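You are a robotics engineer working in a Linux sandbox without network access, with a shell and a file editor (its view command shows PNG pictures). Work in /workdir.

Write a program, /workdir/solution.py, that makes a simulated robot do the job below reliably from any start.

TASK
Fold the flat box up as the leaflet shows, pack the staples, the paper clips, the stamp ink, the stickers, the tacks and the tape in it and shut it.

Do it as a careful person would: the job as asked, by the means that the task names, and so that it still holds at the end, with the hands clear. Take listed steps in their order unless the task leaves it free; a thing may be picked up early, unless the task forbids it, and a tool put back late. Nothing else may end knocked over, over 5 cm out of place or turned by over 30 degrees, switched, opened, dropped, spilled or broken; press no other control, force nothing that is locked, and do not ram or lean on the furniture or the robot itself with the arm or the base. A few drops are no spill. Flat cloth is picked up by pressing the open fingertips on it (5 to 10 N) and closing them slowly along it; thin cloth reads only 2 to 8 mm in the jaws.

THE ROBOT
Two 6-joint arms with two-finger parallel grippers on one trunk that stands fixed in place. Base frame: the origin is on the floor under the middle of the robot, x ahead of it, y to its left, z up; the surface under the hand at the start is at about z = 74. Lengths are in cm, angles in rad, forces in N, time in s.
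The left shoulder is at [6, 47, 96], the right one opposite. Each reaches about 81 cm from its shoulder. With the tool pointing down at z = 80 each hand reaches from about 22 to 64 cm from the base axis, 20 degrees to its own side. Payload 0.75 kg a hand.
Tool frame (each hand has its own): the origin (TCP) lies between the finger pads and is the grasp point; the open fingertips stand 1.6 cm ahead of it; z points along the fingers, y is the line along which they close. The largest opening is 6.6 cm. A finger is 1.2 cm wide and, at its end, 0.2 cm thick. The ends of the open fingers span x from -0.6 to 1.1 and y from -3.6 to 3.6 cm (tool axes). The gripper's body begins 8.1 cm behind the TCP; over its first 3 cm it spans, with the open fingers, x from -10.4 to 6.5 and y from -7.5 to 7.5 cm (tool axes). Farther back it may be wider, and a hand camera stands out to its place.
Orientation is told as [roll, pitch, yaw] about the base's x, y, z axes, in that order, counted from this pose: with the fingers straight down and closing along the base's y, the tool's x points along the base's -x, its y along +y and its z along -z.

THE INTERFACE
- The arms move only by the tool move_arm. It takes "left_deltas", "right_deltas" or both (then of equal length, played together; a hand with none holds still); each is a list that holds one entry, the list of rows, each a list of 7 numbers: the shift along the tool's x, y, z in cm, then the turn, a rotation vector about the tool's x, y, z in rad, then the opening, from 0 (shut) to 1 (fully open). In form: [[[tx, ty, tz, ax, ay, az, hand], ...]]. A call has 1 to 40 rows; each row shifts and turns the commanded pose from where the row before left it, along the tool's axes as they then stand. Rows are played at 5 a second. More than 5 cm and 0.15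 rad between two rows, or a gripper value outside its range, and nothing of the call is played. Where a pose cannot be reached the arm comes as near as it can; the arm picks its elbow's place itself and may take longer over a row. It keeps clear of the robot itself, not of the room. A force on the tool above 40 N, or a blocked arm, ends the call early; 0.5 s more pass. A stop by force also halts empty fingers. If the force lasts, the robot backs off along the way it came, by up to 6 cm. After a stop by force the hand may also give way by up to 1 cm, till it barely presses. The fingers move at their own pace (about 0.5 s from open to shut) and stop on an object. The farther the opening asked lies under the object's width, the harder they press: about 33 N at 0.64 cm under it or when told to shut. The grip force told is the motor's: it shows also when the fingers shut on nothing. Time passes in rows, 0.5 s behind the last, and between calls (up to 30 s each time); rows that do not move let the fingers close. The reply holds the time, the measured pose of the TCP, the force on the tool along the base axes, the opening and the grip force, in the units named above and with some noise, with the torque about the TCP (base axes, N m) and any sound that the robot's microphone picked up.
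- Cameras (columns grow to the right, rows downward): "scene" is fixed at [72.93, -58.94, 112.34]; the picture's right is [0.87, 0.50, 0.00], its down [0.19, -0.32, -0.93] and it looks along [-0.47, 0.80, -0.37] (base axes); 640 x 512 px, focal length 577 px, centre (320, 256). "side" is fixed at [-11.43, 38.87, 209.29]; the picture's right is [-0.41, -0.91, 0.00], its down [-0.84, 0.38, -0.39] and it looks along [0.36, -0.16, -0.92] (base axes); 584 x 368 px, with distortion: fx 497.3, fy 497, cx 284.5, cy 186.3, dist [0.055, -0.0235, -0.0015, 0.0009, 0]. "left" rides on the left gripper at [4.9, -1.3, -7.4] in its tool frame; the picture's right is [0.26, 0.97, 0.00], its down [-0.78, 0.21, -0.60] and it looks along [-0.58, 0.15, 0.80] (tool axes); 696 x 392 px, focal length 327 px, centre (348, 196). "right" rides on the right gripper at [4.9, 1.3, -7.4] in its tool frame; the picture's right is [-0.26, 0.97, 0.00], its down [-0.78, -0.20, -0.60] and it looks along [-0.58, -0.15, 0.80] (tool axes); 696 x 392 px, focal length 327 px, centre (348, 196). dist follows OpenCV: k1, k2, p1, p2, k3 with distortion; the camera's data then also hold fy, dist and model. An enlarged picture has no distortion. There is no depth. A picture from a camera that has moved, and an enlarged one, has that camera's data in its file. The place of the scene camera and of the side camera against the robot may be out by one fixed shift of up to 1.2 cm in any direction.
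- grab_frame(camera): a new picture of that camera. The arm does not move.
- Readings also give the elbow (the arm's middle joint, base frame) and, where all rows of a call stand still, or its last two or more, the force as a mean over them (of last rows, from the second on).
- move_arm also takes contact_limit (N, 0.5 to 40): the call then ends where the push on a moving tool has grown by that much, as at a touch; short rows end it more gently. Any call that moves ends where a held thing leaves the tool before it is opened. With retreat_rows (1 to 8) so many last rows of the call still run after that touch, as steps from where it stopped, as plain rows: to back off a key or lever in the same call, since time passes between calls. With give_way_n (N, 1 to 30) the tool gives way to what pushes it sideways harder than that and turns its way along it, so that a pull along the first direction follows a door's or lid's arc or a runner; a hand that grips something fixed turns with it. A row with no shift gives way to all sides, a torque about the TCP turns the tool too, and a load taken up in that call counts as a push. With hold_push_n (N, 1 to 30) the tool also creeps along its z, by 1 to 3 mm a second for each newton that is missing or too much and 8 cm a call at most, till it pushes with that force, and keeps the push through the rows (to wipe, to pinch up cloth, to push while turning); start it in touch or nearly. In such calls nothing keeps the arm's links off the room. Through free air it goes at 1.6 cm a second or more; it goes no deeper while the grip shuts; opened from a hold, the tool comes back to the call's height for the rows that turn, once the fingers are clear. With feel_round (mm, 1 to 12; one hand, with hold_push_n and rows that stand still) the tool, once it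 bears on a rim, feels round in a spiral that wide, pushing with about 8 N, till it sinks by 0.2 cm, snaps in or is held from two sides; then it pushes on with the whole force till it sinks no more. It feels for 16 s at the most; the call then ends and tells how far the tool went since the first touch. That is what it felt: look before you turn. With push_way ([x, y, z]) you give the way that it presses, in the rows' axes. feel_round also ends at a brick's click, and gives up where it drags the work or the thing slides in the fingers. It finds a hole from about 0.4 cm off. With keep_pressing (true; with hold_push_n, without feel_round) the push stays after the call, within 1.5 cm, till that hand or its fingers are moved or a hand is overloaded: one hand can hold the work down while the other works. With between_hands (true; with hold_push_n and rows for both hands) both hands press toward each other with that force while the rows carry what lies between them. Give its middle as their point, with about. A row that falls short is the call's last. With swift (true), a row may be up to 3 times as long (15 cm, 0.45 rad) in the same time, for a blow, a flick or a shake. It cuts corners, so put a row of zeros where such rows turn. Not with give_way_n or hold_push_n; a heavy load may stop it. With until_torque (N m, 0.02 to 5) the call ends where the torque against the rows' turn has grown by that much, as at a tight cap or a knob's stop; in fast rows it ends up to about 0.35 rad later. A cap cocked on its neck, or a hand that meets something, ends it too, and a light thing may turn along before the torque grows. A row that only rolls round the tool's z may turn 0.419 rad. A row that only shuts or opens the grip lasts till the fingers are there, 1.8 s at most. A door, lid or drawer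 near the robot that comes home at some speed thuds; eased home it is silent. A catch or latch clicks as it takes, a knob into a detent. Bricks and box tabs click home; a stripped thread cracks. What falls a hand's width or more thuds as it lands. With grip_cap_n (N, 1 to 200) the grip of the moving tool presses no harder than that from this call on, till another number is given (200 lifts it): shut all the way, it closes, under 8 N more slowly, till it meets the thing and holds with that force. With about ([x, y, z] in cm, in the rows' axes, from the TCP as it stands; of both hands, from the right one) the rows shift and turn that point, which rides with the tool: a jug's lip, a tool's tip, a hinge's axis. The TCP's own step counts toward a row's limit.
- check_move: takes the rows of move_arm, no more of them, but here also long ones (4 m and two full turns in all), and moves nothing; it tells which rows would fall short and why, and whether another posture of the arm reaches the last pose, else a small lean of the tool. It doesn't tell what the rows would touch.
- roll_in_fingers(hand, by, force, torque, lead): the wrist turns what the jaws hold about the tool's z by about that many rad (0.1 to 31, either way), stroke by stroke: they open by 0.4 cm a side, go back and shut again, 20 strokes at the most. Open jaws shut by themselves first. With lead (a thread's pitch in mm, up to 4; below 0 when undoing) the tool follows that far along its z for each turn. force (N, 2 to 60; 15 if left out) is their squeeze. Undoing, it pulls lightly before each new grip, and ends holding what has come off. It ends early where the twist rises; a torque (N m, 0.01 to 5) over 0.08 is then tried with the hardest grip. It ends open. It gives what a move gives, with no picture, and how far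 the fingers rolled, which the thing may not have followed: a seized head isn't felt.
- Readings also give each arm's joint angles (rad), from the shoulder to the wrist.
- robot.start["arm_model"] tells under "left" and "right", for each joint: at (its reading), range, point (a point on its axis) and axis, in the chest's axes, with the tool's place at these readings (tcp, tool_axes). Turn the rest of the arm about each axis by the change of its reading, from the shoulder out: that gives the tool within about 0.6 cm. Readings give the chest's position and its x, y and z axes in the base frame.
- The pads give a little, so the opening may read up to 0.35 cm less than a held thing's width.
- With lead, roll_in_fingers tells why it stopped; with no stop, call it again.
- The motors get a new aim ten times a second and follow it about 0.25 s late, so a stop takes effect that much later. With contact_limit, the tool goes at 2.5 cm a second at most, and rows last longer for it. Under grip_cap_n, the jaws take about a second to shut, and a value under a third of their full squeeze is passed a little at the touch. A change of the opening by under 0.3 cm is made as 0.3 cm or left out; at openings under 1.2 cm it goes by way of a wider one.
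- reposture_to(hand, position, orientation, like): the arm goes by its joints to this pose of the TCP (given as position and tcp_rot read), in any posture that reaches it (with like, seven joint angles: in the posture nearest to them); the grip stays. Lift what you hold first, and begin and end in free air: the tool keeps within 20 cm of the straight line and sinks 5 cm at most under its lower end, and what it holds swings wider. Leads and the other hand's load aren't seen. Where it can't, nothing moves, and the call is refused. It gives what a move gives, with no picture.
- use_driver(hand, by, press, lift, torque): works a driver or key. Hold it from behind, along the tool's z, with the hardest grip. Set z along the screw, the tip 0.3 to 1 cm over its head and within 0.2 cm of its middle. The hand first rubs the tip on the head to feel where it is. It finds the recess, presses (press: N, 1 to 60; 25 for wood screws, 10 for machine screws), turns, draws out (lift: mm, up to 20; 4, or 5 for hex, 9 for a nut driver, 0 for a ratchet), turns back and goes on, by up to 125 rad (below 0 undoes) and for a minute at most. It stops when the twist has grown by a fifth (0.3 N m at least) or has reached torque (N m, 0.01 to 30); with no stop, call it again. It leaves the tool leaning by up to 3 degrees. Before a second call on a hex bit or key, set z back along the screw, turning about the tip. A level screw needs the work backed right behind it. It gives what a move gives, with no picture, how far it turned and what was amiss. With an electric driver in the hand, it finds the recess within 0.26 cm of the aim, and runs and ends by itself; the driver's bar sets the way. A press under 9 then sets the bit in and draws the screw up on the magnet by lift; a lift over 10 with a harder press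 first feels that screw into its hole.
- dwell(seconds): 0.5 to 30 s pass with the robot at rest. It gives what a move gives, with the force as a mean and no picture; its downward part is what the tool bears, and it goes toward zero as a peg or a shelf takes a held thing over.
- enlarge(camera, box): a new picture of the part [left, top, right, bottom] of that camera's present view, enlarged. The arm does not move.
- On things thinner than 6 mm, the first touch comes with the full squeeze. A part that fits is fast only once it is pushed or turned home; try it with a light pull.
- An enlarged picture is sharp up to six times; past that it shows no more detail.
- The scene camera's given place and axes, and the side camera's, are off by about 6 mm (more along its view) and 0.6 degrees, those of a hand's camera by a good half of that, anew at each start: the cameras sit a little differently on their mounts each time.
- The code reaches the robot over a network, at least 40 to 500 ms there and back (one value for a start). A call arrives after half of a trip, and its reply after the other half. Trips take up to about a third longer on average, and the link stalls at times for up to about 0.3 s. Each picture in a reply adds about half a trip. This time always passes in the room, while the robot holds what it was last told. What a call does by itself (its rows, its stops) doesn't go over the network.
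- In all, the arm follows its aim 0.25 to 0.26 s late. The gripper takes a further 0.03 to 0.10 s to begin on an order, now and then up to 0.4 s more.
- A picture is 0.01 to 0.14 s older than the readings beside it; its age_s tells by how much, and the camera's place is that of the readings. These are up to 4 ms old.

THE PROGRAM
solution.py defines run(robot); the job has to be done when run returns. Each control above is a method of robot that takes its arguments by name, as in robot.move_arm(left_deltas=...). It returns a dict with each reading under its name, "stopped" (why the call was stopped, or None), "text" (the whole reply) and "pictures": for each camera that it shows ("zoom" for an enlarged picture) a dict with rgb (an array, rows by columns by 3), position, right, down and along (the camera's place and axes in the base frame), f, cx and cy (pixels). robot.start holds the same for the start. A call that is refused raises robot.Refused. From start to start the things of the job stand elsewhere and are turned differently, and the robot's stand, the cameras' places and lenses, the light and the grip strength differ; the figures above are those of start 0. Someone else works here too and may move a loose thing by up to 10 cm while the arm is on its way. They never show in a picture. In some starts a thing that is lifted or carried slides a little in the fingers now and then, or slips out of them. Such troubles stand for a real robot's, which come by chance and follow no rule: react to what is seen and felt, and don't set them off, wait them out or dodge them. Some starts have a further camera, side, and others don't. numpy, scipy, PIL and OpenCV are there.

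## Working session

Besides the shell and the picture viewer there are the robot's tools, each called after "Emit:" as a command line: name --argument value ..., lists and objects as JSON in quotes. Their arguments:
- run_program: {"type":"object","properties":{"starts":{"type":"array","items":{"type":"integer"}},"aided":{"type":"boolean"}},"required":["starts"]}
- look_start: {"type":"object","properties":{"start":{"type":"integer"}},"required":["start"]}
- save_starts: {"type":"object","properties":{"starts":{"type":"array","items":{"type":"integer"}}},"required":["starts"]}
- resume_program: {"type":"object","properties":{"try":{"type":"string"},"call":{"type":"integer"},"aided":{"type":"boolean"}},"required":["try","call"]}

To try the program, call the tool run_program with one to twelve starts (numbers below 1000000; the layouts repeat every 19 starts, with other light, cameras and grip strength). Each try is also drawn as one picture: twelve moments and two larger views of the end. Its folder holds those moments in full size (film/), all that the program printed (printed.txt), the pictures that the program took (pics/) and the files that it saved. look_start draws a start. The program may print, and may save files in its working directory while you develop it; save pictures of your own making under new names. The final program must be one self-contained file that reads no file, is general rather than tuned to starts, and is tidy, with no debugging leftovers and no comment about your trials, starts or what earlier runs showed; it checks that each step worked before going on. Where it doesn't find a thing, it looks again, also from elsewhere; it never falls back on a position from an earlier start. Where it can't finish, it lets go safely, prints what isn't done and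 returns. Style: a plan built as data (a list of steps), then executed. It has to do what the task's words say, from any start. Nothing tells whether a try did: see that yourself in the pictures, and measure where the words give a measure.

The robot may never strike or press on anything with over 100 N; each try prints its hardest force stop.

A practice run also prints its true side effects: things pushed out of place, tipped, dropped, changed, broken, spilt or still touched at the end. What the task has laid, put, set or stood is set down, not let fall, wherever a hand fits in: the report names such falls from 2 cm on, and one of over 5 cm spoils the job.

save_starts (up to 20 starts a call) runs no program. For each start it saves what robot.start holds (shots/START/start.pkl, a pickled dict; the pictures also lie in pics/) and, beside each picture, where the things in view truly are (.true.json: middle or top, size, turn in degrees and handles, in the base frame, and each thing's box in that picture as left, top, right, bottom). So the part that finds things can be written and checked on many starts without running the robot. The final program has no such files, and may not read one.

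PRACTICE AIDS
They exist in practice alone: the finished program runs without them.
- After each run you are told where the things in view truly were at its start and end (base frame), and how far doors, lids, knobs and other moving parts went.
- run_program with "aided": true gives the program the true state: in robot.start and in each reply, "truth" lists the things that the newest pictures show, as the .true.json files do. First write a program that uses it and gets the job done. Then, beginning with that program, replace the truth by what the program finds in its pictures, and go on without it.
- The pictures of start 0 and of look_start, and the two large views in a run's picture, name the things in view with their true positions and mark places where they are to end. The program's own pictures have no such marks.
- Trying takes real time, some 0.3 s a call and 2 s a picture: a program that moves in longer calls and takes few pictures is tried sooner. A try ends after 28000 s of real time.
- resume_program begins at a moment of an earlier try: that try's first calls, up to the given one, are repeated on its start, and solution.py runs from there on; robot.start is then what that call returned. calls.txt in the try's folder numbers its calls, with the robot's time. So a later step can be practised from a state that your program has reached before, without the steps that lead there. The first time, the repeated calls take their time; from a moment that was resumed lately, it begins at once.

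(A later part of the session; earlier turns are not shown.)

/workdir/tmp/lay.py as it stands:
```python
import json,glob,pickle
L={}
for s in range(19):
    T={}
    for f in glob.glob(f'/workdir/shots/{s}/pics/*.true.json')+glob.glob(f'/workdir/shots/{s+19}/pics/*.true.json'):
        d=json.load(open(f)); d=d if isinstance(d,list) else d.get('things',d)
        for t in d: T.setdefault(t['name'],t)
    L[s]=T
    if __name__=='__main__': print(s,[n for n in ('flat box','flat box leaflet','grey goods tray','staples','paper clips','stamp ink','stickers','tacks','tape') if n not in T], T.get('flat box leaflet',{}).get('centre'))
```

```bash
cd /workdir && ls && wc -l src/*.py dev.py exp.py && cat tmp/sim.py && cat exp.py dev.py
```

```text
build.sh
dev.py
dev_old.py
ed.py
exp.py
exp_fold.py
kit.py
last.sh
logs.sh
model.py
pics
runs
shots
solution.py
src
src_bak1
src_bak2
start0
tmp
tools.py
vis0.py
   183 src/10_geometry.py
    43 src/15_room.py
   282 src/20_arm.py
    81 src/30_view.py
   102 src/40_blank.py
   131 src/45_matching.py
   142 src/50_looking.py
   260 src/60_folding.py
   170 src/70_goods.py
   117 src/75_placing.py
   445 src/80_steps.py
    68 src/90_run.py
   106 dev.py
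     2 exp.py
  2132 total
"""Kinematic dry run: no physics, perception replaced by belief."""
import sys; sys.path[:0]=['/workdir','/workdir/tmp']
import solution as S, pickle, time, traceback
from solution import *
from lay import L
OUT=[]
def quiet(*a,**k):
    s=' '.join(map(str,a)).strip()
    if s.startswith(('slide','!!','FAIL')): OUT.append(s)
S.log=quiet; S.tell=lambda *a:''; S.say=lambda *a:None; S.report=lambda *a:None
class Fake:
    class Refused(Exception): pass
    def __init__(s):
        s.start=pickle.load(open('/workdir/shots/11/start.pkl','rb')); s.last=dict(s.start); s.t=0; s.n=0; s.worst={}; s.width=0.3
        s.q={k:np.delete(np.array(s.start[k+'_joint angles']),2) for k in HANDED}; s.o={k:6.6 for k in HANDED}; s.aim={}
    def reply(s,dt):
        s.t+=dt+0.25; s.n+=1; r=dict(s.last,t=s.t,stopped=None,text='')
        for k,q in s.q.items():
            p,A=forward(k,q); r[k+'_position']=p; r[k+'_tcp_rot']=Rotation.from_matrix(A@DOWN).as_euler('xyz'); r[k+'_joint angles']=np.insert(q,2,0); r[k+'_opening']=s.o[k]; r[k+'_contact_force']=[0,0,25]
        s.last=r; return r
    def move_arm(s,grip_cap_n=200,**a):
        rows={k:a[k+'_deltas'][0] for k in HANDED if k+'_deltas' in a}; n=len(next(iter(rows.values()))); assert 0<n<=40
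        for k,R in rows.items():
            arm=s.job.rig.arms[k]
            for r in R: assert np.linalg.norm(r[:3])<=5 and np.linalg.norm(r[3:6])<=0.15 and 0<=r[6]<=1
            s.q[k]=arm.goal; o=R[-1][6]*6.6
            s.o[k]=o+0.9 if grip_cap_n<=10 else s.width if (grip_cap_n==20 and o==0) else max(o,0.3)
        return s.reply(n*0.2+0.5)
    def dwell(s,seconds): return s.reply(seconds)
    def reposture_to(s,**a): return s.reply(0.7)
    def grab_frame(s,camera): return dict(s.reply(0.1),pictures=s.start['pictures'])
_rows=Arm.aims
def rows(arm,path,openings):
    F=arm.rig.robot; other=arm.rig.arms['left' if arm.side=='right' else 'right']
    def body(side,q,o):
        p,A,e,w=links(side,q); return np.r_[hull((p,A,o)),[w,(w+p)/2]]
    ob=body(other.side,other.goal,other.opening)
    for q,o in zip(path,openings):
        b=body(arm.side,q,o); c=arm.rig.room.clearance(b,tray=not isinstance(F.step,Pack)).min(); h=np.linalg.norm(b[:,None]-ob,axis=2).min()-2.5
        for key,v in (('room',c),('hands',h)):
            if v<0: F.worst[F.step.name,key]=min(F.worst.get((F.step.name,key),0),round(float(v),1))
    return _rows(arm,path,openings)
Arm.aims=rows
def fake_inspect(arm,box,panels,worked=(),floor=0.0):
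    height=max(box.above,floor); t=box.edges()[0][np.isin(OWNER,[list(PANELS).index(n) for n in panels])].mean(0)
    P=stations(arm,[t],(max(29,height-t[2]+14),),height,SLANTS); assert P,'no station'
    arm.travel(min(P,key=lambda q:np.abs(q-arm.goal).max()),height,SPAN)
S.inspect=fake_inspect
def fake_spot(self,job,view): job.rig.robot.width=job.goods[self.good].size[1]; return True
Pack.spot=fake_spot
_take=S.take
def take(arm,pose,width): arm.rig.robot.width=width; _take(arm,pose,width)
S.take=take
_put=S.put
def put(arm,pose,width,floor):
    _put(arm,pose,width,floor); job=arm.rig.robot.job; g=job.goods[arm.rig.robot.step.good]; OUT.append(f'{g.name[:5]}:{arm.side[0]}{np.round(g.place[:2]).astype(int)}')
S.put=put
_ct=ClickTabs.attempt
def ct(self,job): _ct(self,job); job.rig.clicks=2
ClickTabs.attempt=ct
LEAF={14:(49.1,34.9,-5),17:(49.85,31,-3),7:(48.55,15.8,-2),16:(55.65,31,0),11:(60.65,33.3,-3),9:(50.7,33,0),13:(71.5,32.6,1)}
def make(s):
    F=Fake(); job=Job(F); F.job=job; T=L[s]; b=T['flat box']; job.box=box=Box(*b['centre'][:2],74,b['yaw']); room=job.room
    e=box.edges()[0]; room.leaflet=leaning_board(*LEAF.get(s,(e[:,0].max()+1,box.origin[1]+5,0)),30)
    job.goods={n:Good(n,[*T[n]['centre'][:2],74.4],T[n]['yaw'],GOODS[n][0]) for n in GOODS}
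    room.tray=(np.mean([g.place for g in job.goods.values()],0)-Z*0.4,rot(Z,np.median([g.yaw for g in job.goods.values()])))
    corners=[room.tray[0]+room.tray[1][:,:2]@(TRAY_HALF*k) for k in product((1,-1),repeat=2)]+[room.leaflet[0]+k*20*room.leaflet[1][:,1]+12*X for k in (1,-1)]
    room.table=ConvexHull(np.r_[corners,e][:,:2]).equations
    F.step=FindBlank(); job.left.park(); job.right.park()
    return F,job
def sim(s,drift=True):
    F,job=make(s); plan=make_plan()[2:]; OUT.clear(); t0=time.process_time(); res='done'
    for i,step in enumerate(plan):
        F.step=step; n=len(OUT)
        try: trouble=carry_out(job,plan[i:])
        except Exception: res=traceback.format_exc()[-700:]; break
        if len(OUT)>n and not isinstance(step,Pack): OUT.insert(n,'\n   '+step.name+':')
        if trouble: res=f'FAILED {step.name}: {trouble}'; break
    return f"{s}: {res} t={F.t:.0f} cpu={time.process_time()-t0:.0f} "+' '.join(OUT).replace('slide ','').replace('margin ','m')+f"\n   worst {F.worst}"
if __name__=='__main__':
    np.set_printoptions(precision=0)
    from multiprocessing import Pool
    with Pool(2) as p:
        for r in p.imap(sim,[int(a) for a in sys.argv[1:]]): print(r[:1800],flush=True)
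def run(robot):
    dev_run(robot,resume=("091_start11",311) if robot.start["t"]>1 else None)
# ---- dev helpers
import pickle, time, copy, glob as _glob, traceback
np.set_printoptions(precision=2,suppress=True,linewidth=220)
def log(*a,**k):
    with open('log.txt','a') as f: print(*a,file=f,**k)
TRUTH={}; LAST={}; KEEP={}
SHORT={'front wall':'FW','wall top':'WT','inner wall':'IW','back wall':'BW','lid':'LID','lid flap':'FLAP','left side':'LS','right side':'RS','left front ear':'LFE','right front ear':'RFE','left back ear':'LBE','right back ear':'RBE','left lid wing':'LW','right lid wing':'RW'}
def truth(r):
    T={t['name']:t for t in r.get('truth') or []}; TRUTH.update(T); return T
def true_state(r):
    T=truth(r); t=TRUTH.get('flat box')
    if not t: return None
    yaw=t['yaw']; ps=[(t2['pivot'],PANELS[n[9:]][1]) for n,t2 in T.items() if n[9:] in ('front wall','back wall','left side','right side')]
    if ps and abs(t['tilt'])<2 and 'flat box' in T:
        yaw+=np.clip(np.mean([(np.degrees(np.arctan2(*(np.array(P[:2])-t['centre'][:2])[::-1])-np.arctan2(p[1],p[0]))-yaw+180)%360-180 for P,p in ps]),-0.5,0.5)
    return np.array([*t['centre'][:2],74.]),yaw
def to_mine(p):
    K=KEEP['T']; return K[0]+K[1]@(np.r_[p[:2],74]-K[2])
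def say(tag,arm,box=None):
    r=arm.rig.last; T=truth(r); p,R=arm.pose(); tip=p+R@[TIP_X,0,TIP_Z]
    if box is not None: tip=box.axes.T@(tip-box.origin)
    b=T.get('flat box')
    db=b and box.axes.T@(to_mine(b['centre'])-box.origin)
    log(f"\n   {tag} {tip[1]:.1f},{tip[2]:.1f} F={arm.reading('contact_force')[1]:.0f},{arm.reading('contact_force')[2]:.0f} o={arm.reading('opening'):.1f}",
        f"db={db[0]:.1f},{db[1]:.1f},{b['tilt']:.0f}" if b and (np.abs(db[:2]).max()>0.35 or b['tilt']>2) else '',' '.join(f"{SHORT[n[9:]]}={t['now']:.0f}" for n,t in T.items() if 'now' in t and abs(t['now']-LAST.get(n,0))>2.9),end=' ')
    for n,t in T.items():
        if 'now' in t and abs(t['now']-LAST.get(n,0))>2.9: LAST[n]=t['now']
def tell(tag,arm,flap):
    E=[flap.finger(arm,w) for w in (1,-1)]; T=truth(arm.rig.last); t=T.get('flat box '+flap.name); b=T.get('flat box'); h=''
    if b: h=f" h={(to_mine(b['centre'])+flap.box.axes@flap.hinge0-flap.box.at(flap.hinge))@flap.box.axes@flap.out:.1f}"
    return f"| {tag} o={arm.reading('opening'):.1f} F={arm.reading('contact_force')[2]:.0f} a={t and round(t['now'])}{h}"+(' STOP' if arm.adrift else '')
def report(job,step):
    D=job.rig.robot; box=job.box; s=f"\n#{D.n} {' '.join(step.name.replace('the ','').replace('turn in ','').replace('raise ','').split()[:3])}/{step.tried}"
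    ts=true_state(job.rig.last)
    if box:
        s+=f" {box.origin[0]:.1f},{box.origin[1]:.1f},{box.yaw:.0f}"
        if ts:
            if 'T' not in KEEP: KEEP['T']=(box.origin.copy(),rot(Z,box.yaw-ts[1]),ts[0],box.yaw-ts[1]); s+=f' gauge {box.origin-ts[0]} {box.yaw-ts[1]:.1f}'
            e=box.origin-to_mine(ts[0]); s+=f" err={e[0]:.1f},{e[1]:.1f},{box.yaw-ts[1]-KEEP['T'][3]:.1f}" if np.abs(e[:2]).max()>0.25 or abs(box.yaw-ts[1]-KEEP['T'][3])>1.2 else ''
        own=[getattr(step,k,None) for k in ('flap','ear')]+(['front wall','inner wall'] if 'front wall' in step.name else ['back wall','lid'] if isinstance(step,(StandLid,ShutLid)) else [])
        now=truth(job.rig.last)
        for n,a in box.bend.items():
            t=now.get('flat box '+n)
            if n in own or (t and abs(t['now']-a)>9 and n not in ('wall top','inner wall')): s+=f" {SHORT[n]}={a:.0f}"+(f"({t['now']:.0f})" if t else '')
        if isinstance(step,Pack) and step.good in job.goods:
            g=job.goods[step.good]; t=now.get(step.good); s+=f" good={np.round(g.place,1)} {g.yaw%180:.0f} {g.size if tuple(g.size)!=GOODS[g.name][0] else ''}"
            if t: s+=f" e={np.round(g.place-to_mine(t['centre']),1)[:2]} {(g.yaw-t['yaw']+90)%180-90:.0f}"
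        if isinstance(step,FindSurroundings) and job.room.tray:
            f,A=job.room.leaflet; s+=f" leaflet {np.round(f[:2],1)} yaw {np.degrees(np.arctan2(-A[0,1],A[1,1])):.1f} lean {np.degrees(np.arcsin(-A[2,0])):.0f}"
            for n in ('flat box leaflet','grey goods tray'):
                if n in TRUTH: s+=f" true {np.round(to_mine(TRUTH[n]['centre'])[:2]-(9.65*rot(Z,TRUTH[n]['yaw']+90)[:2,0] if 'leaf' in n else 0),1)} {TRUTH[n]['yaw']}"
    log(s,end=' ')
class Dev:
    """Counts calls."""
    def __init__(s,robot,n=0): s.__dict__.update(r=robot,n=n,states={})
    def __getattr__(s,k):
        f=getattr(s.r,k)
        if k in ('start','Refused'): return f
        def g(**a):
            s.n+=1
            r=f(**a); truth(r)
            for l in r.get('text','').split('\n'):
                if any(w in l.lower() for w in ('heard','out of reach','stopped')): log(f'<<#{s.n} {l.replace("approached as far as the arm can","").split("; the comm")[0].split("(the readings")[0][:130]}>>',end=' ')
            return r
        return g
def snapshot(job,plan,index):
    rig=job.rig; D,last,lens=rig.robot,rig.last,[a.lens for a in (job.left,job.right)]
    if job.views: return
    rig.robot=rig.last=None
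    for a in (job.left,job.right):
        for k in ('colour','light','warmth','card'): a.lens.__dict__.pop(k,None)
    views=job.box.views if job.box else ()
    if job.box: job.box.views=()
    D.states[D.n]=_dump((job,plan,index,KEEP,TRUTH)); rig.robot,rig.last=D,last
    if job.box: job.box.views=views
    pickle.dump(D.states,open('states.pkl','wb'))
import io
class _P(pickle.Pickler):
    def persistent_id(s,o): return o.__name__ if isinstance(o,type) and globals().get(o.__name__) is o and o.__module__==Job.__module__ else None
class _U(pickle.Unpickler):
    def persistent_load(s,n): return globals()[n]
def _dump(o): f=io.BytesIO(); _P(f).dump(o); return f.getvalue()
def load_job(tr,n=None):
    S=pickle.load(open(_glob.glob(f'/workdir/runs/{tr}/states.pkl')[0],'rb')); n=min(S) if n is None else n
    return _U(io.BytesIO(S[n])).load()
def zoom(rig,P,half,cam='scene'):
    v=KEEP.get(cam) or View(rig.robot.grab_frame(camera=cam)['pictures'][cam]); u=v.project(np.array(P,float)); W,H=v.size
    w=half*v.focal/((np.array(P)-v.point)@v.axes[:,2]); h=w*H/W; u=np.clip(u,[w,h],[W-w,H-h])
    rig.robot.enlarge(camera=cam,box=[int(max(0,u[0]-w)),int(max(0,u[1]-h)),int(min(W,u[0]+w)),int(min(H,u[1]+h))])
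def dev_run(robot,resume=None,until=None):
    if resume:
        job,old,first,K,T=load_job(*resume); KEEP.update(K); TRUTH.update(T); job.rig.robot,job.rig.last=Dev(robot,resume[1]),robot.start
        plan=make_plan()
        first=[i for i,p in enumerate(plan) if p.name==old[first].name][[i for i,p in enumerate(old) if p.name==old[first].name].index(first)]
    else: job,plan,first=Job(Dev(robot)),make_plan(),0; truth(robot.start)
    try:
        for index,step in list(enumerate(plan))[first:]:
            snapshot(job,plan,index); log(f' @{job.rig.robot.n}',end=' ')
            if until and until(step): return job
            trouble=carry_out(job,plan[index:])
            if trouble: log('\nFAILED',step.name,trouble); break
        else: log('\nALL DONE')
        job.let_go()
    except SystemExit: pass
    except Exception: log(traceback.format_exc())
    log('t',job.rig.last['t']); return job
```

```bash
cd /workdir && cat src/10* src/15* src/20*
```

```text
import re
from contextlib import suppress
from itertools import product

import cv2
import numpy as np
from scipy.optimize import least_squares
from scipy.spatial import ConvexHull
from scipy.spatial.transform import Rotation

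# ---------------------------------------------------------------- geometry

X, Y, Z = np.eye(3)
DOWN = np.diag([-1.0, 1.0, -1.0])


def cos(degrees):
    return np.cos(np.radians(degrees))


def sin(degrees):
    return np.sin(np.radians(degrees))


def unit(v):
    v = np.asarray(v, float)
    return v / np.linalg.norm(v)


def spin(vector):
    """Rotation matrix of a rotation vector."""
    x, y, z = vector
    angle = (x * x + y * y + z * z) ** 0.5
    if angle < 1e-9:
        return np.eye(3)
    k = np.array([[0, -z, y], [z, 0, -x], [-y, x, 0]]) / angle
    return np.eye(3) + np.sin(angle) * k + (1 - np.cos(angle)) * k @ k


def rot(axis, degrees):
    return spin(unit(axis) * np.radians(degrees))


def turn_of(matrix):
    return Rotation.from_matrix(matrix).as_rotvec()


def frame(along, across):
    """Tool axes with the fingers pointing along one way and closing across another."""
    z = unit(along)
    y = unit(across - z * np.dot(across, z))
    return np.column_stack([np.cross(y, z), y, z])


def climb(score, start, steps, finest):
    """Walks uphill from a start, in ever smaller steps, down to a share of the first ones."""
    here, size = np.array(start, float), 1.0
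    best = score(here)
    while size >= finest:
        before = best
        for step in np.diag(steps)[np.flatnonzero(steps)] * size:
            for there in (here + step, here - step):
                value = score(there)
                if value > best:
                    here, best = there, value
                    break
        size *= 1.0 if best > before else 0.5
    return here, best


# ---------------------------------------------------------------- the arms' kinematics

SHOULDER = {"left": np.array([6.0, 47.0, 96.0]), "right": np.array([6.0, -47.0, 96.0])}
HANDED = {"left": -1, "right": 1}
UPPER_ARM, FOREARM, HAND, CROOK = 30.594, 30.0, 19.97, 0.1974
LOWEST = np.array([-3.054, -1.815, 0.035, -3.054, -1.833, -3.054])
HIGHEST = np.array([3.054, 1.222, 3.107, 3.054, 2.199, 3.054])
FLANGE = np.array([[0.0, 0.0, 1.0], [0.0, 1.0, 0.0], [-1.0, 0.0, 0.0]])
STIFFNESS = np.array([50.0, 300.0, 170.0, 40.0, 100.0, 10.0])
TIP_X, TIP_Z, SPAN = 0.38, 1.55, 6.6


def links(side, q):
    """Tool point, tool axes, elbow and wrist at the joint angles q."""
    s = HANDED[side]
    axes = spin(Z * s * q[0]) @ spin(Y * q[1])
    elbow = SHOULDER[side] + axes @ [6.0, 0.0, 30.0]
    axes = axes @ spin(Y * (q[2] - np.pi / 2))
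    wrist = elbow + axes[:, 0] * FOREARM
    axes = axes @ spin(X * s * q[3]) @ spin(Y * q[4]) @ spin(X * s * q[5]) @ FLANGE
    return wrist + HAND * axes[:, 2], axes, elbow, wrist


def forward(side, q):
    return links(side, q)[:2]


def tip_jacobian(side, q, across):
    """How a finger's end, so far off the tool's middle, moves with each joint."""
    def end(angles):
        point, axes = forward(side, angles)
        return point + axes @ [TIP_X, across, TIP_Z]

    return np.column_stack([(end(q + step) - end(q)) / 1e-4 for step in np.eye(6) * 1e-4])


def postures(side, point, axes):
    """Both sets of joint angles that give a tool pose; none where it is too far."""
    s = HANDED[side]
    w = point - HAND * axes[:, 2] - SHOULDER[side]
    far = np.linalg.norm(w)
    if not 5 < far < UPPER_ARM + FOREARM - 0.02:
        return []
    waist = np.arctan2(w[1], w[0])
    lift = np.arccos(w[2] / far) - np.arccos((UPPER_ARM ** 2 + far ** 2 - FOREARM ** 2) / (2 * UPPER_ARM * far))
    bend = np.pi - np.arccos((UPPER_ARM ** 2 + FOREARM ** 2 - far ** 2) / (2 * UPPER_ARM * FOREARM))
    m = (spin(Z * waist) @ spin(Y * (lift + bend - np.pi / 2))).T @ axes @ FLANGE.T
    pitch = np.arccos(np.clip(m[0, 0], -1, 1))
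    return [np.array([s * waist, lift - CROOK, bend + CROOK, s * np.arctan2(k * m[1, 0], -k * m[2, 0]),
                      k * pitch, s * np.arctan2(k * m[0, 1], k * m[0, 2])]) for k in (1, -1)]


def nearest_posture(side, point, axes, like):
    found = postures(side, point, axes)
    return min(found, key=lambda q: np.abs(q - like).sum()) if found else None


def eased_posture(side, point, axes, like):
    """The posture next to the one before; where the wrist is nearly straight, the hand leans aside rather than whirl."""
    q = nearest_posture(side, point, axes, like)
    if q is None or abs(q[4]) > 0.2:
        return q

    def misfit(x):
        there, turned = forward(side, x)
        return np.r_[there - point + (turned - axes)[:, 2] * TIP_Z, turn_of(axes.T @ turned) * [30, 1, 10]]

    x, free = like.copy(), np.eye(6)[[0, 1, 2, 4, 5]]
    for _ in range(3):
        now = misfit(x)
        slope = np.column_stack([(misfit(x + 1e-4 * way) - now) / 1e-4 for way in free])
        x -= np.linalg.lstsq(slope, now, rcond=1e-4)[0] @ free
    return x if np.linalg.norm(misfit(x)) < 0.04 else q


def within_limits(q, margin=0.0):
    return q is not None and bool(np.all(q > LOWEST + margin) and np.all(q < HIGHEST - margin))


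def leeway(side, points, axes):
    """By about how many cm each of many tool poses lies within the arm's reach."""
    w = points - HAND * axes[..., 2] - SHOULDER[side]
    far = np.linalg.norm(w, axis=-1)
    span = np.clip(far, 5, UPPER_ARM + FOREARM - 0.02)
    lift = np.arccos(w[..., 2] / far) - np.arccos((UPPER_ARM ** 2 + span ** 2 - FOREARM ** 2) / (2 * UPPER_ARM * span))
    slope = lift + np.pi / 2 - np.arccos((UPPER_ARM ** 2 + FOREARM ** 2 - span ** 2) / (2 * UPPER_ARM * FOREARM))
    waist = np.arctan2(w[..., 1], w[..., 0])
    forearm = np.stack([np.cos(waist) * np.cos(slope), np.sin(waist) * np.cos(slope), -np.sin(slope)], -1)
    pitch = np.arccos(np.clip((forearm * axes[..., 2]).sum(-1), -1, 1))
    return np.minimum.reduce([(UPPER_ARM + FOREARM - 1 - far) * 0.6, (HIGHEST[1] - 0.1 - lift + CROOK) * 12, (HIGHEST[4] - 0.1 - pitch) * 20])


def by_tip(point, axes, across=0.0):
    """Tool pose that puts the fingers' end, so far off the middle, at a point."""
    return np.asarray(point, float) - axes @ [TIP_X, across, TIP_Z], axes


def backed(pose, by):
    """A pose drawn back along the fingers."""
    return (pose[0] - by * pose[1][:, 2], *pose[1:])


BODY = np.array([(x, y, z) for z in (-8.1, -12.0)
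                 for x, y in ((0, 7.5), (0, -7.5), (6, 0), (4, 4.5), (4, -4.5), (-5, 5), (-5, -5), (-10.4, 0))])


def hull(pose):
    """The outermost points of the hand in a pose (point, axes[, opening])."""
    half = (pose[2] if len(pose) > 2 else SPAN) / 2
    fingers = [(TIP_X, k * (half + out), z) for k in (1, -1) for out, z in ((0.2, TIP_Z), (1.4, -0.8), (2.6, -3.2))]
    return pose[0] + np.r_[fingers, BODY] @ pose[1].T


# ---------------------------------------------------------------- what stands round the box

TABLE = 74.0
BENCH_FRONT, BENCH_UNDERSIDE, BENCH_TOP = 17.5, 78.5, 91.0
LEAFLET_HALF, LEAFLET_HEIGHT = 22.0, 27.0
TRAY_HALF, TRAY_RIM, TRAY_FLOOR, GOODS_TOP = np.array([9.5, 12.5]), 1.2, 0.4, 3.0


class Room:
    """The robot's own bench and shoulders, the leaflet, the tray, and the part of the table that is known to be there."""

    leaflet = tray = table = None

    def clearance(self, points, tray=True):
        """How far each point is from the nearest of these things."""
        x, z = points[..., 0], points[..., 2]
        gap = np.maximum(x - BENCH_FRONT, np.maximum(z - BENCH_TOP, BENCH_UNDERSIDE - z))
        for shoulder in SHOULDER.values():
            gap = np.minimum(gap, np.maximum(np.hypot(x - shoulder[0], points[..., 1] - shoulder[1]) - 10, z - shoulder[2] - 14))
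        if self.leaflet:
            local = (points - self.leaflet[0]) @ self.leaflet[1]
            beside = np.maximum(np.abs(local[..., 1]) - LEAFLET_HALF, z - TABLE - LEAFLET_HEIGHT)
            gap = np.minimum(gap, np.maximum(-local[..., 0], beside))
        if self.tray and tray:
            beside = self.off_tray(points)
            gap = np.minimum(gap, np.minimum(np.maximum(beside, z - TABLE - TRAY_RIM), np.maximum(beside + 2, z - TABLE - GOODS_TOP)))
        return gap

    def off_tray(self, points):
        local = np.abs((points - self.tray[0]) @ self.tray[1][:, :2]) - TRAY_HALF
        return np.maximum(local[..., 0], local[..., 1])

    def support(self, points):
        """How far inside the known part of the table each point lies."""
        return -(points[..., :2] @ self.table[:, :2].T + self.table[:, 2]).max(-1)

    def in_sight(self, eye, points):
        """Which points the bench does not hide."""
        edge = BENCH_FRONT - 1
        share = (edge - points[:, 0]) / np.maximum(eye[0] - points[:, 0], 0.1)
        return (points[:, 0] > edge) | (points[:, 2] + share * (eye[2] - points[:, 2]) < BENCH_UNDERSIDE)


# ---------------------------------------------------------------- moving an arm

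PARKED = {"left": np.array([32.0, 40.0, 104.0]), "right": np.array([30.0, -36.0, 100.0])}
DETOURS = ((0.1, 0), (0.2, 0), (0.25, 0.15), (0.4, 0.2), (0.1, -0.2), (0.55, 0.4))


class Trouble(Exception):
    """A step did not work out."""


class Arm:
    """One arm, moved in true coordinates: joint offsets, sag and friction are made up for."""

    push = (np.zeros(3), 0.0)
    squeeze = 200
    white = None
    carrying = False

    def __init__(self, rig, side):
        self.rig, self.side = rig, side
        self.offset = np.zeros(6)
        self.mount = np.zeros(6)
        self.trim = self.sure_trim = np.zeros(6)
        self.way = np.zeros(6)
        self.opening = SPAN
        self.adrift = True
        self.aim = self.read()
        self.goal = self.joints()
        self.lens, (point, axes) = View(rig.last["pictures"][side]), self.aim
        self.bracket = axes.T @ (self.lens.point - point), axes.T @ self.lens.axes

    def reading(self, name):
        return self.rig.last[f"{self.side}_{name}"]

    def read(self):
        axes = Rotation.from_euler("xyz", self.reading("tcp_rot")).as_matrix() @ DOWN
        return np.array(self.reading("position"), float), axes

    def joints(self):
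        return np.delete(np.array(self.reading("joint angles"), float), 2) + self.offset

    def pose(self):
        return forward(self.side, self.joints())

    def lag(self, q, way):
        """How far the joints stay behind their aim, under gravity and friction."""
        point, _, elbow, wrist = links(self.side, q)
        out = [np.hypot(*(p - SHOULDER[self.side])[:2]) for p in (elbow, wrist, point)]
        load = 0.105 * out[0] + 0.08 * out[1] + 0.035 * out[2]
        sag = np.array([0, 2.3 * load, 5, 0, 0, 0])
        friction = np.array([5, 5 + 1.05 * load, 8, 3, 2.5, 5])
        return (way * friction - sag) / 1000 - self.trim

    def strain(self, q):
        """How far beyond their place the joints must aim for a finger to push as it should."""
        force, across = self.push
        if not np.any(force):
            return np.zeros(6)
        return force @ tip_jacobian(self.side, q, across) / 100 / STIFFNESS

    def aims(self, joint_path, openings):
        """What the controller must aim at (point, axes, opening) to take the arm through these true joint angles."""
        aims = []
        for q, opening in zip(joint_path, openings):
            self.way = np.clip(self.way + (q - self.goal) / 0.002, -1, 1)
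            aim = q - self.offset + self.lag(q, self.way) + self.strain(q)
            aims.append((*forward(self.side, np.clip(aim, LOWEST + 0.003, HIGHEST - 0.003)), opening))
            self.goal, self.opening = q, opening
        return aims

    def rows(self, aims):
        """The rows that lead through aims, and for each row the number of the aim that it leads to."""
        rows, numbers = [], []
        for number, (point, axes, opening) in enumerate(aims):
            shift, turn = point - self.aim[0], turn_of(self.aim[1].T @ axes)
            parts = int(max(np.linalg.norm(shift) / 4.9, np.linalg.norm(turn) / 0.148)) + 1
            for part in range(parts):
                now = self.aim[1] @ spin(turn * part / parts)
                rows.append([*map(float, now.T @ shift / parts), *map(float, turn / parts), float(np.clip(opening / SPAN, 0, 1))])
                numbers.append(number)
            self.aim = point, axes
        return rows, numbers

    def track(self, poses, step, turn, start=None):
        """Joint angles and openings along straight lines through poses (point, axes[, opening])."""
        q, opening = self.goal if start is None else start, self.opening
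        point, axes = forward(self.side, q)
        path, openings = [], []
        for pose in poses:
            wide = pose[2] if len(pose) > 2 else opening
            shift, twist = pose[0] - point, turn_of(axes.T @ pose[1])
            parts = int(max(np.linalg.norm(shift) / step, np.linalg.norm(twist) / turn) - 1e-6) + 1
            share = 0.0
            while share < 1 - 1e-6:
                before = q
                for stride in min(1 / parts, 1 - share) * np.array([1, 0.5, 0.25, 0.1]):
                    q = eased_posture(self.side, point + (share + stride) * shift, axes @ spin((share + stride) * twist), before)
                    if q is None or abs(q[3] - before[3]) < 0.22:
                        break
                share += stride
                if not within_limits(q) or np.abs(q - before).max() > 1.2:
                    raise Trouble(f"the {self.side} hand cannot reach {np.round(pose[0])}")
                path.append(q)
                openings.append(opening + share * (wide - opening))
            point, axes, opening = pose[0], pose[1], wide
        return path, openings

    def play(self, path, openings, **options):
        self.squeeze = options.pop("grip_cap_n", self.squeeze)
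        return self.rig.play({self: self.aims(path, openings)}, grip_cap_n=self.squeeze, **options)

    def move(self, *poses, step=2.5, turn=0.11, **options):
        return self.play(*self.track(poses, step, turn), **options)

    def swing(self, q, opening=None, **options):
        """Goes to joint angles by the straight way in joint space."""
        opening = self.opening if opening is None else opening
        path, last = [], forward(self.side, self.goal)
        for share in np.linspace(0, 1, 121)[1:]:
            here = self.goal + share * (q - self.goal)
            point, axes = forward(self.side, here)
            if share == 1 or np.linalg.norm(point - last[0]) > 3.2 or np.linalg.norm(turn_of(last[1].T @ axes)) > 0.105:
                path.append(here)
                last = point, axes
        return self.play(path, [opening] * len(path), **options)

    def posture_for(self, poses):
        """The joint angles at the first pose from which all the others can be passed through, or None."""
        found = []
        for q in postures(self.side, *poses[0][:2]):
            try:
                path = self.track(poses, 4.0, 0.2, q)[0]
            except Trouble:
                continue
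            if all(within_limits(p, 0.09) for p in path):
                found.append(q)
        return max(found, key=lambda q: q[4]) if found else None

    def effort(self, poses):
        """How far the joints have to turn to begin a path; infinite if it cannot be followed."""
        q = self.posture_for(poses)
        return np.inf if q is None else np.abs(q - self.goal).max() + 10 * (q[4] < 0)

    def travel(self, q, floor, opening=None):
        """Swings to joint angles above a height, by a higher way where the straight one passes too near something."""
        def margin(route):
            hands = np.array([hull(forward(self.side, a + share * (b - a))) for a, b in zip([self.goal, *route], route)
                              for share in np.linspace(0.1, 0.9, 9)])
            return min(self.rig.room.clearance(hands).min() - 0.5, hands[..., 2].min() - floor + 3)

        self.rise(floor)
        middle, home = (self.goal + q) / 2, postures(self.side, PARKED[self.side], DOWN)[0]
        ways = [middle + change for change in np.array([(0, -lift, tuck, 0, 0, 0) for lift, tuck in DETOURS])]
        routes = [[q], *[[way, q] for way in (*ways, home) if within_limits(way, 0.05)]]
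        for stop in max(routes, key=lambda route: min(margin(route), 0)):
            if not self.swing(stop, opening, grip_cap_n=self.squeeze if opening is None else 200):
                raise Trouble(f"the {self.side} hand was stopped on its way")
        if self.adrift:
            self.rezero()

    def begin(self, poses, opening, floor):
        """Goes over at a safe height to above the first pose of a path."""
        above = [np.r_[poses[0][0][:2], max(floor, poses[0][0][2])], poses[0][1]]
        q = self.posture_for([above, *poses])
        if q is None:
            raise Trouble(f"the {self.side} hand cannot work at {np.round(poses[0][0])}")
        self.travel(q, floor, opening)

    def easiest(self, paths):
        """Of several paths that do the same, the one that the joints follow best."""
        return min(paths, key=self.effort)

    def park(self, floor=TABLE + 14):
        home = postures(self.side, PARKED[self.side], DOWN)[0]
        if np.abs(home - self.goal).max() > 0.1:
            self.travel(home, floor, SPAN)

    def rise(self, height):
        lack = height - forward(self.side, self.goal)[0][2]
        if lack > 0.5:
            self.shift(Z * lack)

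    def shift(self, by, **options):
        point, axes = forward(self.side, self.goal)
        return self.move((point + by, axes), **options)

    def grip(self, opening, **options):
        return self.play([self.goal], [opening], **options)

    def hold(self, seconds):
        self.rig.note(self.rig.robot.dwell(seconds=seconds))

    def miss(self):
        return self.pose()[0] - forward(self.side, self.goal)[0]

    def settle(self, tolerance=0.12, tries=3):
        """In free air: corrects the aim until the hand is where it should be."""
        for _ in range(tries):
            wanted = self.goal - self.joints()
            if np.linalg.norm(self.miss()) < tolerance and np.abs(wanted).max() < 0.012:
                break
            self.trim = self.trim - np.clip(wanted, -0.03, 0.03)
            self.sure_trim = self.sure_trim if self.adrift else self.trim
            self.way = np.where(np.abs(wanted) > 0.003, np.sign(wanted), self.way)
            self.play([self.goal], [self.opening])

    def resync(self):
        """After a stop the aim is where the arm has got to."""
        self.goal, self.aim, self.way = self.joints(), self.read(), np.zeros(6)
        self.adrift = True

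    def rezero(self):
        """In free air: tells the controller outright where the aim is."""
        turned = Rotation.from_matrix(self.aim[1] @ DOWN).as_euler("xyz")
        self.rig.last = self.rig.robot.reposture_to(hand=self.side, position=self.aim[0].tolist(), orientation=turned.tolist(),
                                                    like=list(self.reading("joint angles")))
        self.adrift, self.trim = False, self.sure_trim

    def picture(self):
        """The hand camera's picture with the joint readings at which it was taken."""
        view = View(self.rig.robot.grab_frame(camera=self.side)["pictures"][self.side], self.white)
        self.white, view.arm, view.joints = view.white, self, self.joints() - self.offset
        view.point, view.axes = self.camera(view.joints)
        return view

    def camera(self, joints, offset=None, mount=None):
        offset = self.offset if offset is None else offset
        mount = self.mount if mount is None else mount
        point, axes = forward(self.side, joints + offset)
        place, turned = self.bracket
        return point + axes @ (place + mount[:3]), axes @ spin(mount[3:]) @ turned

    def unhidden(self, q, points):
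        """Which points neither the open fingers nor the bench hide from the hand's camera."""
        point, axes = forward(self.side, q)
        eye = self.bracket[0]
        rays, free = (points - point) @ axes - eye, self.rig.room.in_sight(point + axes @ eye, points)
        for x in (1.5, -1.0):
            crossing = eye + rays * (x - eye[0]) / np.minimum(rays[:, :1], -1e-3)
            free &= (crossing[:, 2] > 1.9) | (np.abs(crossing[:, 1]) < 3.0)
        return free


class Rig:
    """The robot, its newest readings and its two arms."""

    def __init__(self, robot):
        self.robot, self.last, self.room, self.clicks = robot, robot.start, Room(), 0
        self.left, self.right = Arm(self, "left"), Arm(self, "right")
        self.arms = {"left": self.left, "right": self.right}

    def note(self, reply):
        self.last = reply
        self.clicks += sum(line.count("click") for line in reply["text"].splitlines() if line.startswith("heard"))

    def play(self, aims, **options):
        """Takes one arm or both through their aims; tells whether all were reached. Card that leaves the jaws is no reason to stop."""
        rows, numbers = zip(*[arm.rows(own) for arm, own in aims.items()])
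        count = max(map(len, rows))
        rows = [own + [[0.0] * 6 + [own[-1][6]]] * (count - len(own)) for own in rows]
        for first in range(0, count, 40):
            self.note(self.robot.move_arm(**{f"{arm.side}_deltas": [own[first:first + 40]] for arm, own in zip(aims, rows)}, **options))
            text = self.last["text"]
            if self.last["stopped"] or "out of reach" in text:
                slipped = re.search(r"row (\d+).*left the tool", text)
                if slipped and not any(arm.carrying for arm in aims):
                    row = first + int(slipped[1]) - 1
                    rest = {arm: [(*arm.aim, arm.opening)] for arm in self.arms.values()}
                    rest.update({arm: aims[arm][own[min(row, len(own) - 1)]:] for arm, own in zip(aims, numbers)})
                    for arm in rest:
                        arm.aim, arm.adrift = arm.read(), True
                    return self.play(rest, **options)
                for arm in self.arms.values() if self.last["stopped"] else aims:
                    arm.resync()
                return False
        return True

    def together(self, left, right):
        """Takes both hands in step through as many closely set poses."""
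        return self.play({arm: arm.aims(*arm.track(poses, 4.0, 0.14)) for arm, poses in ((self.left, left), (self.right, right))})
```

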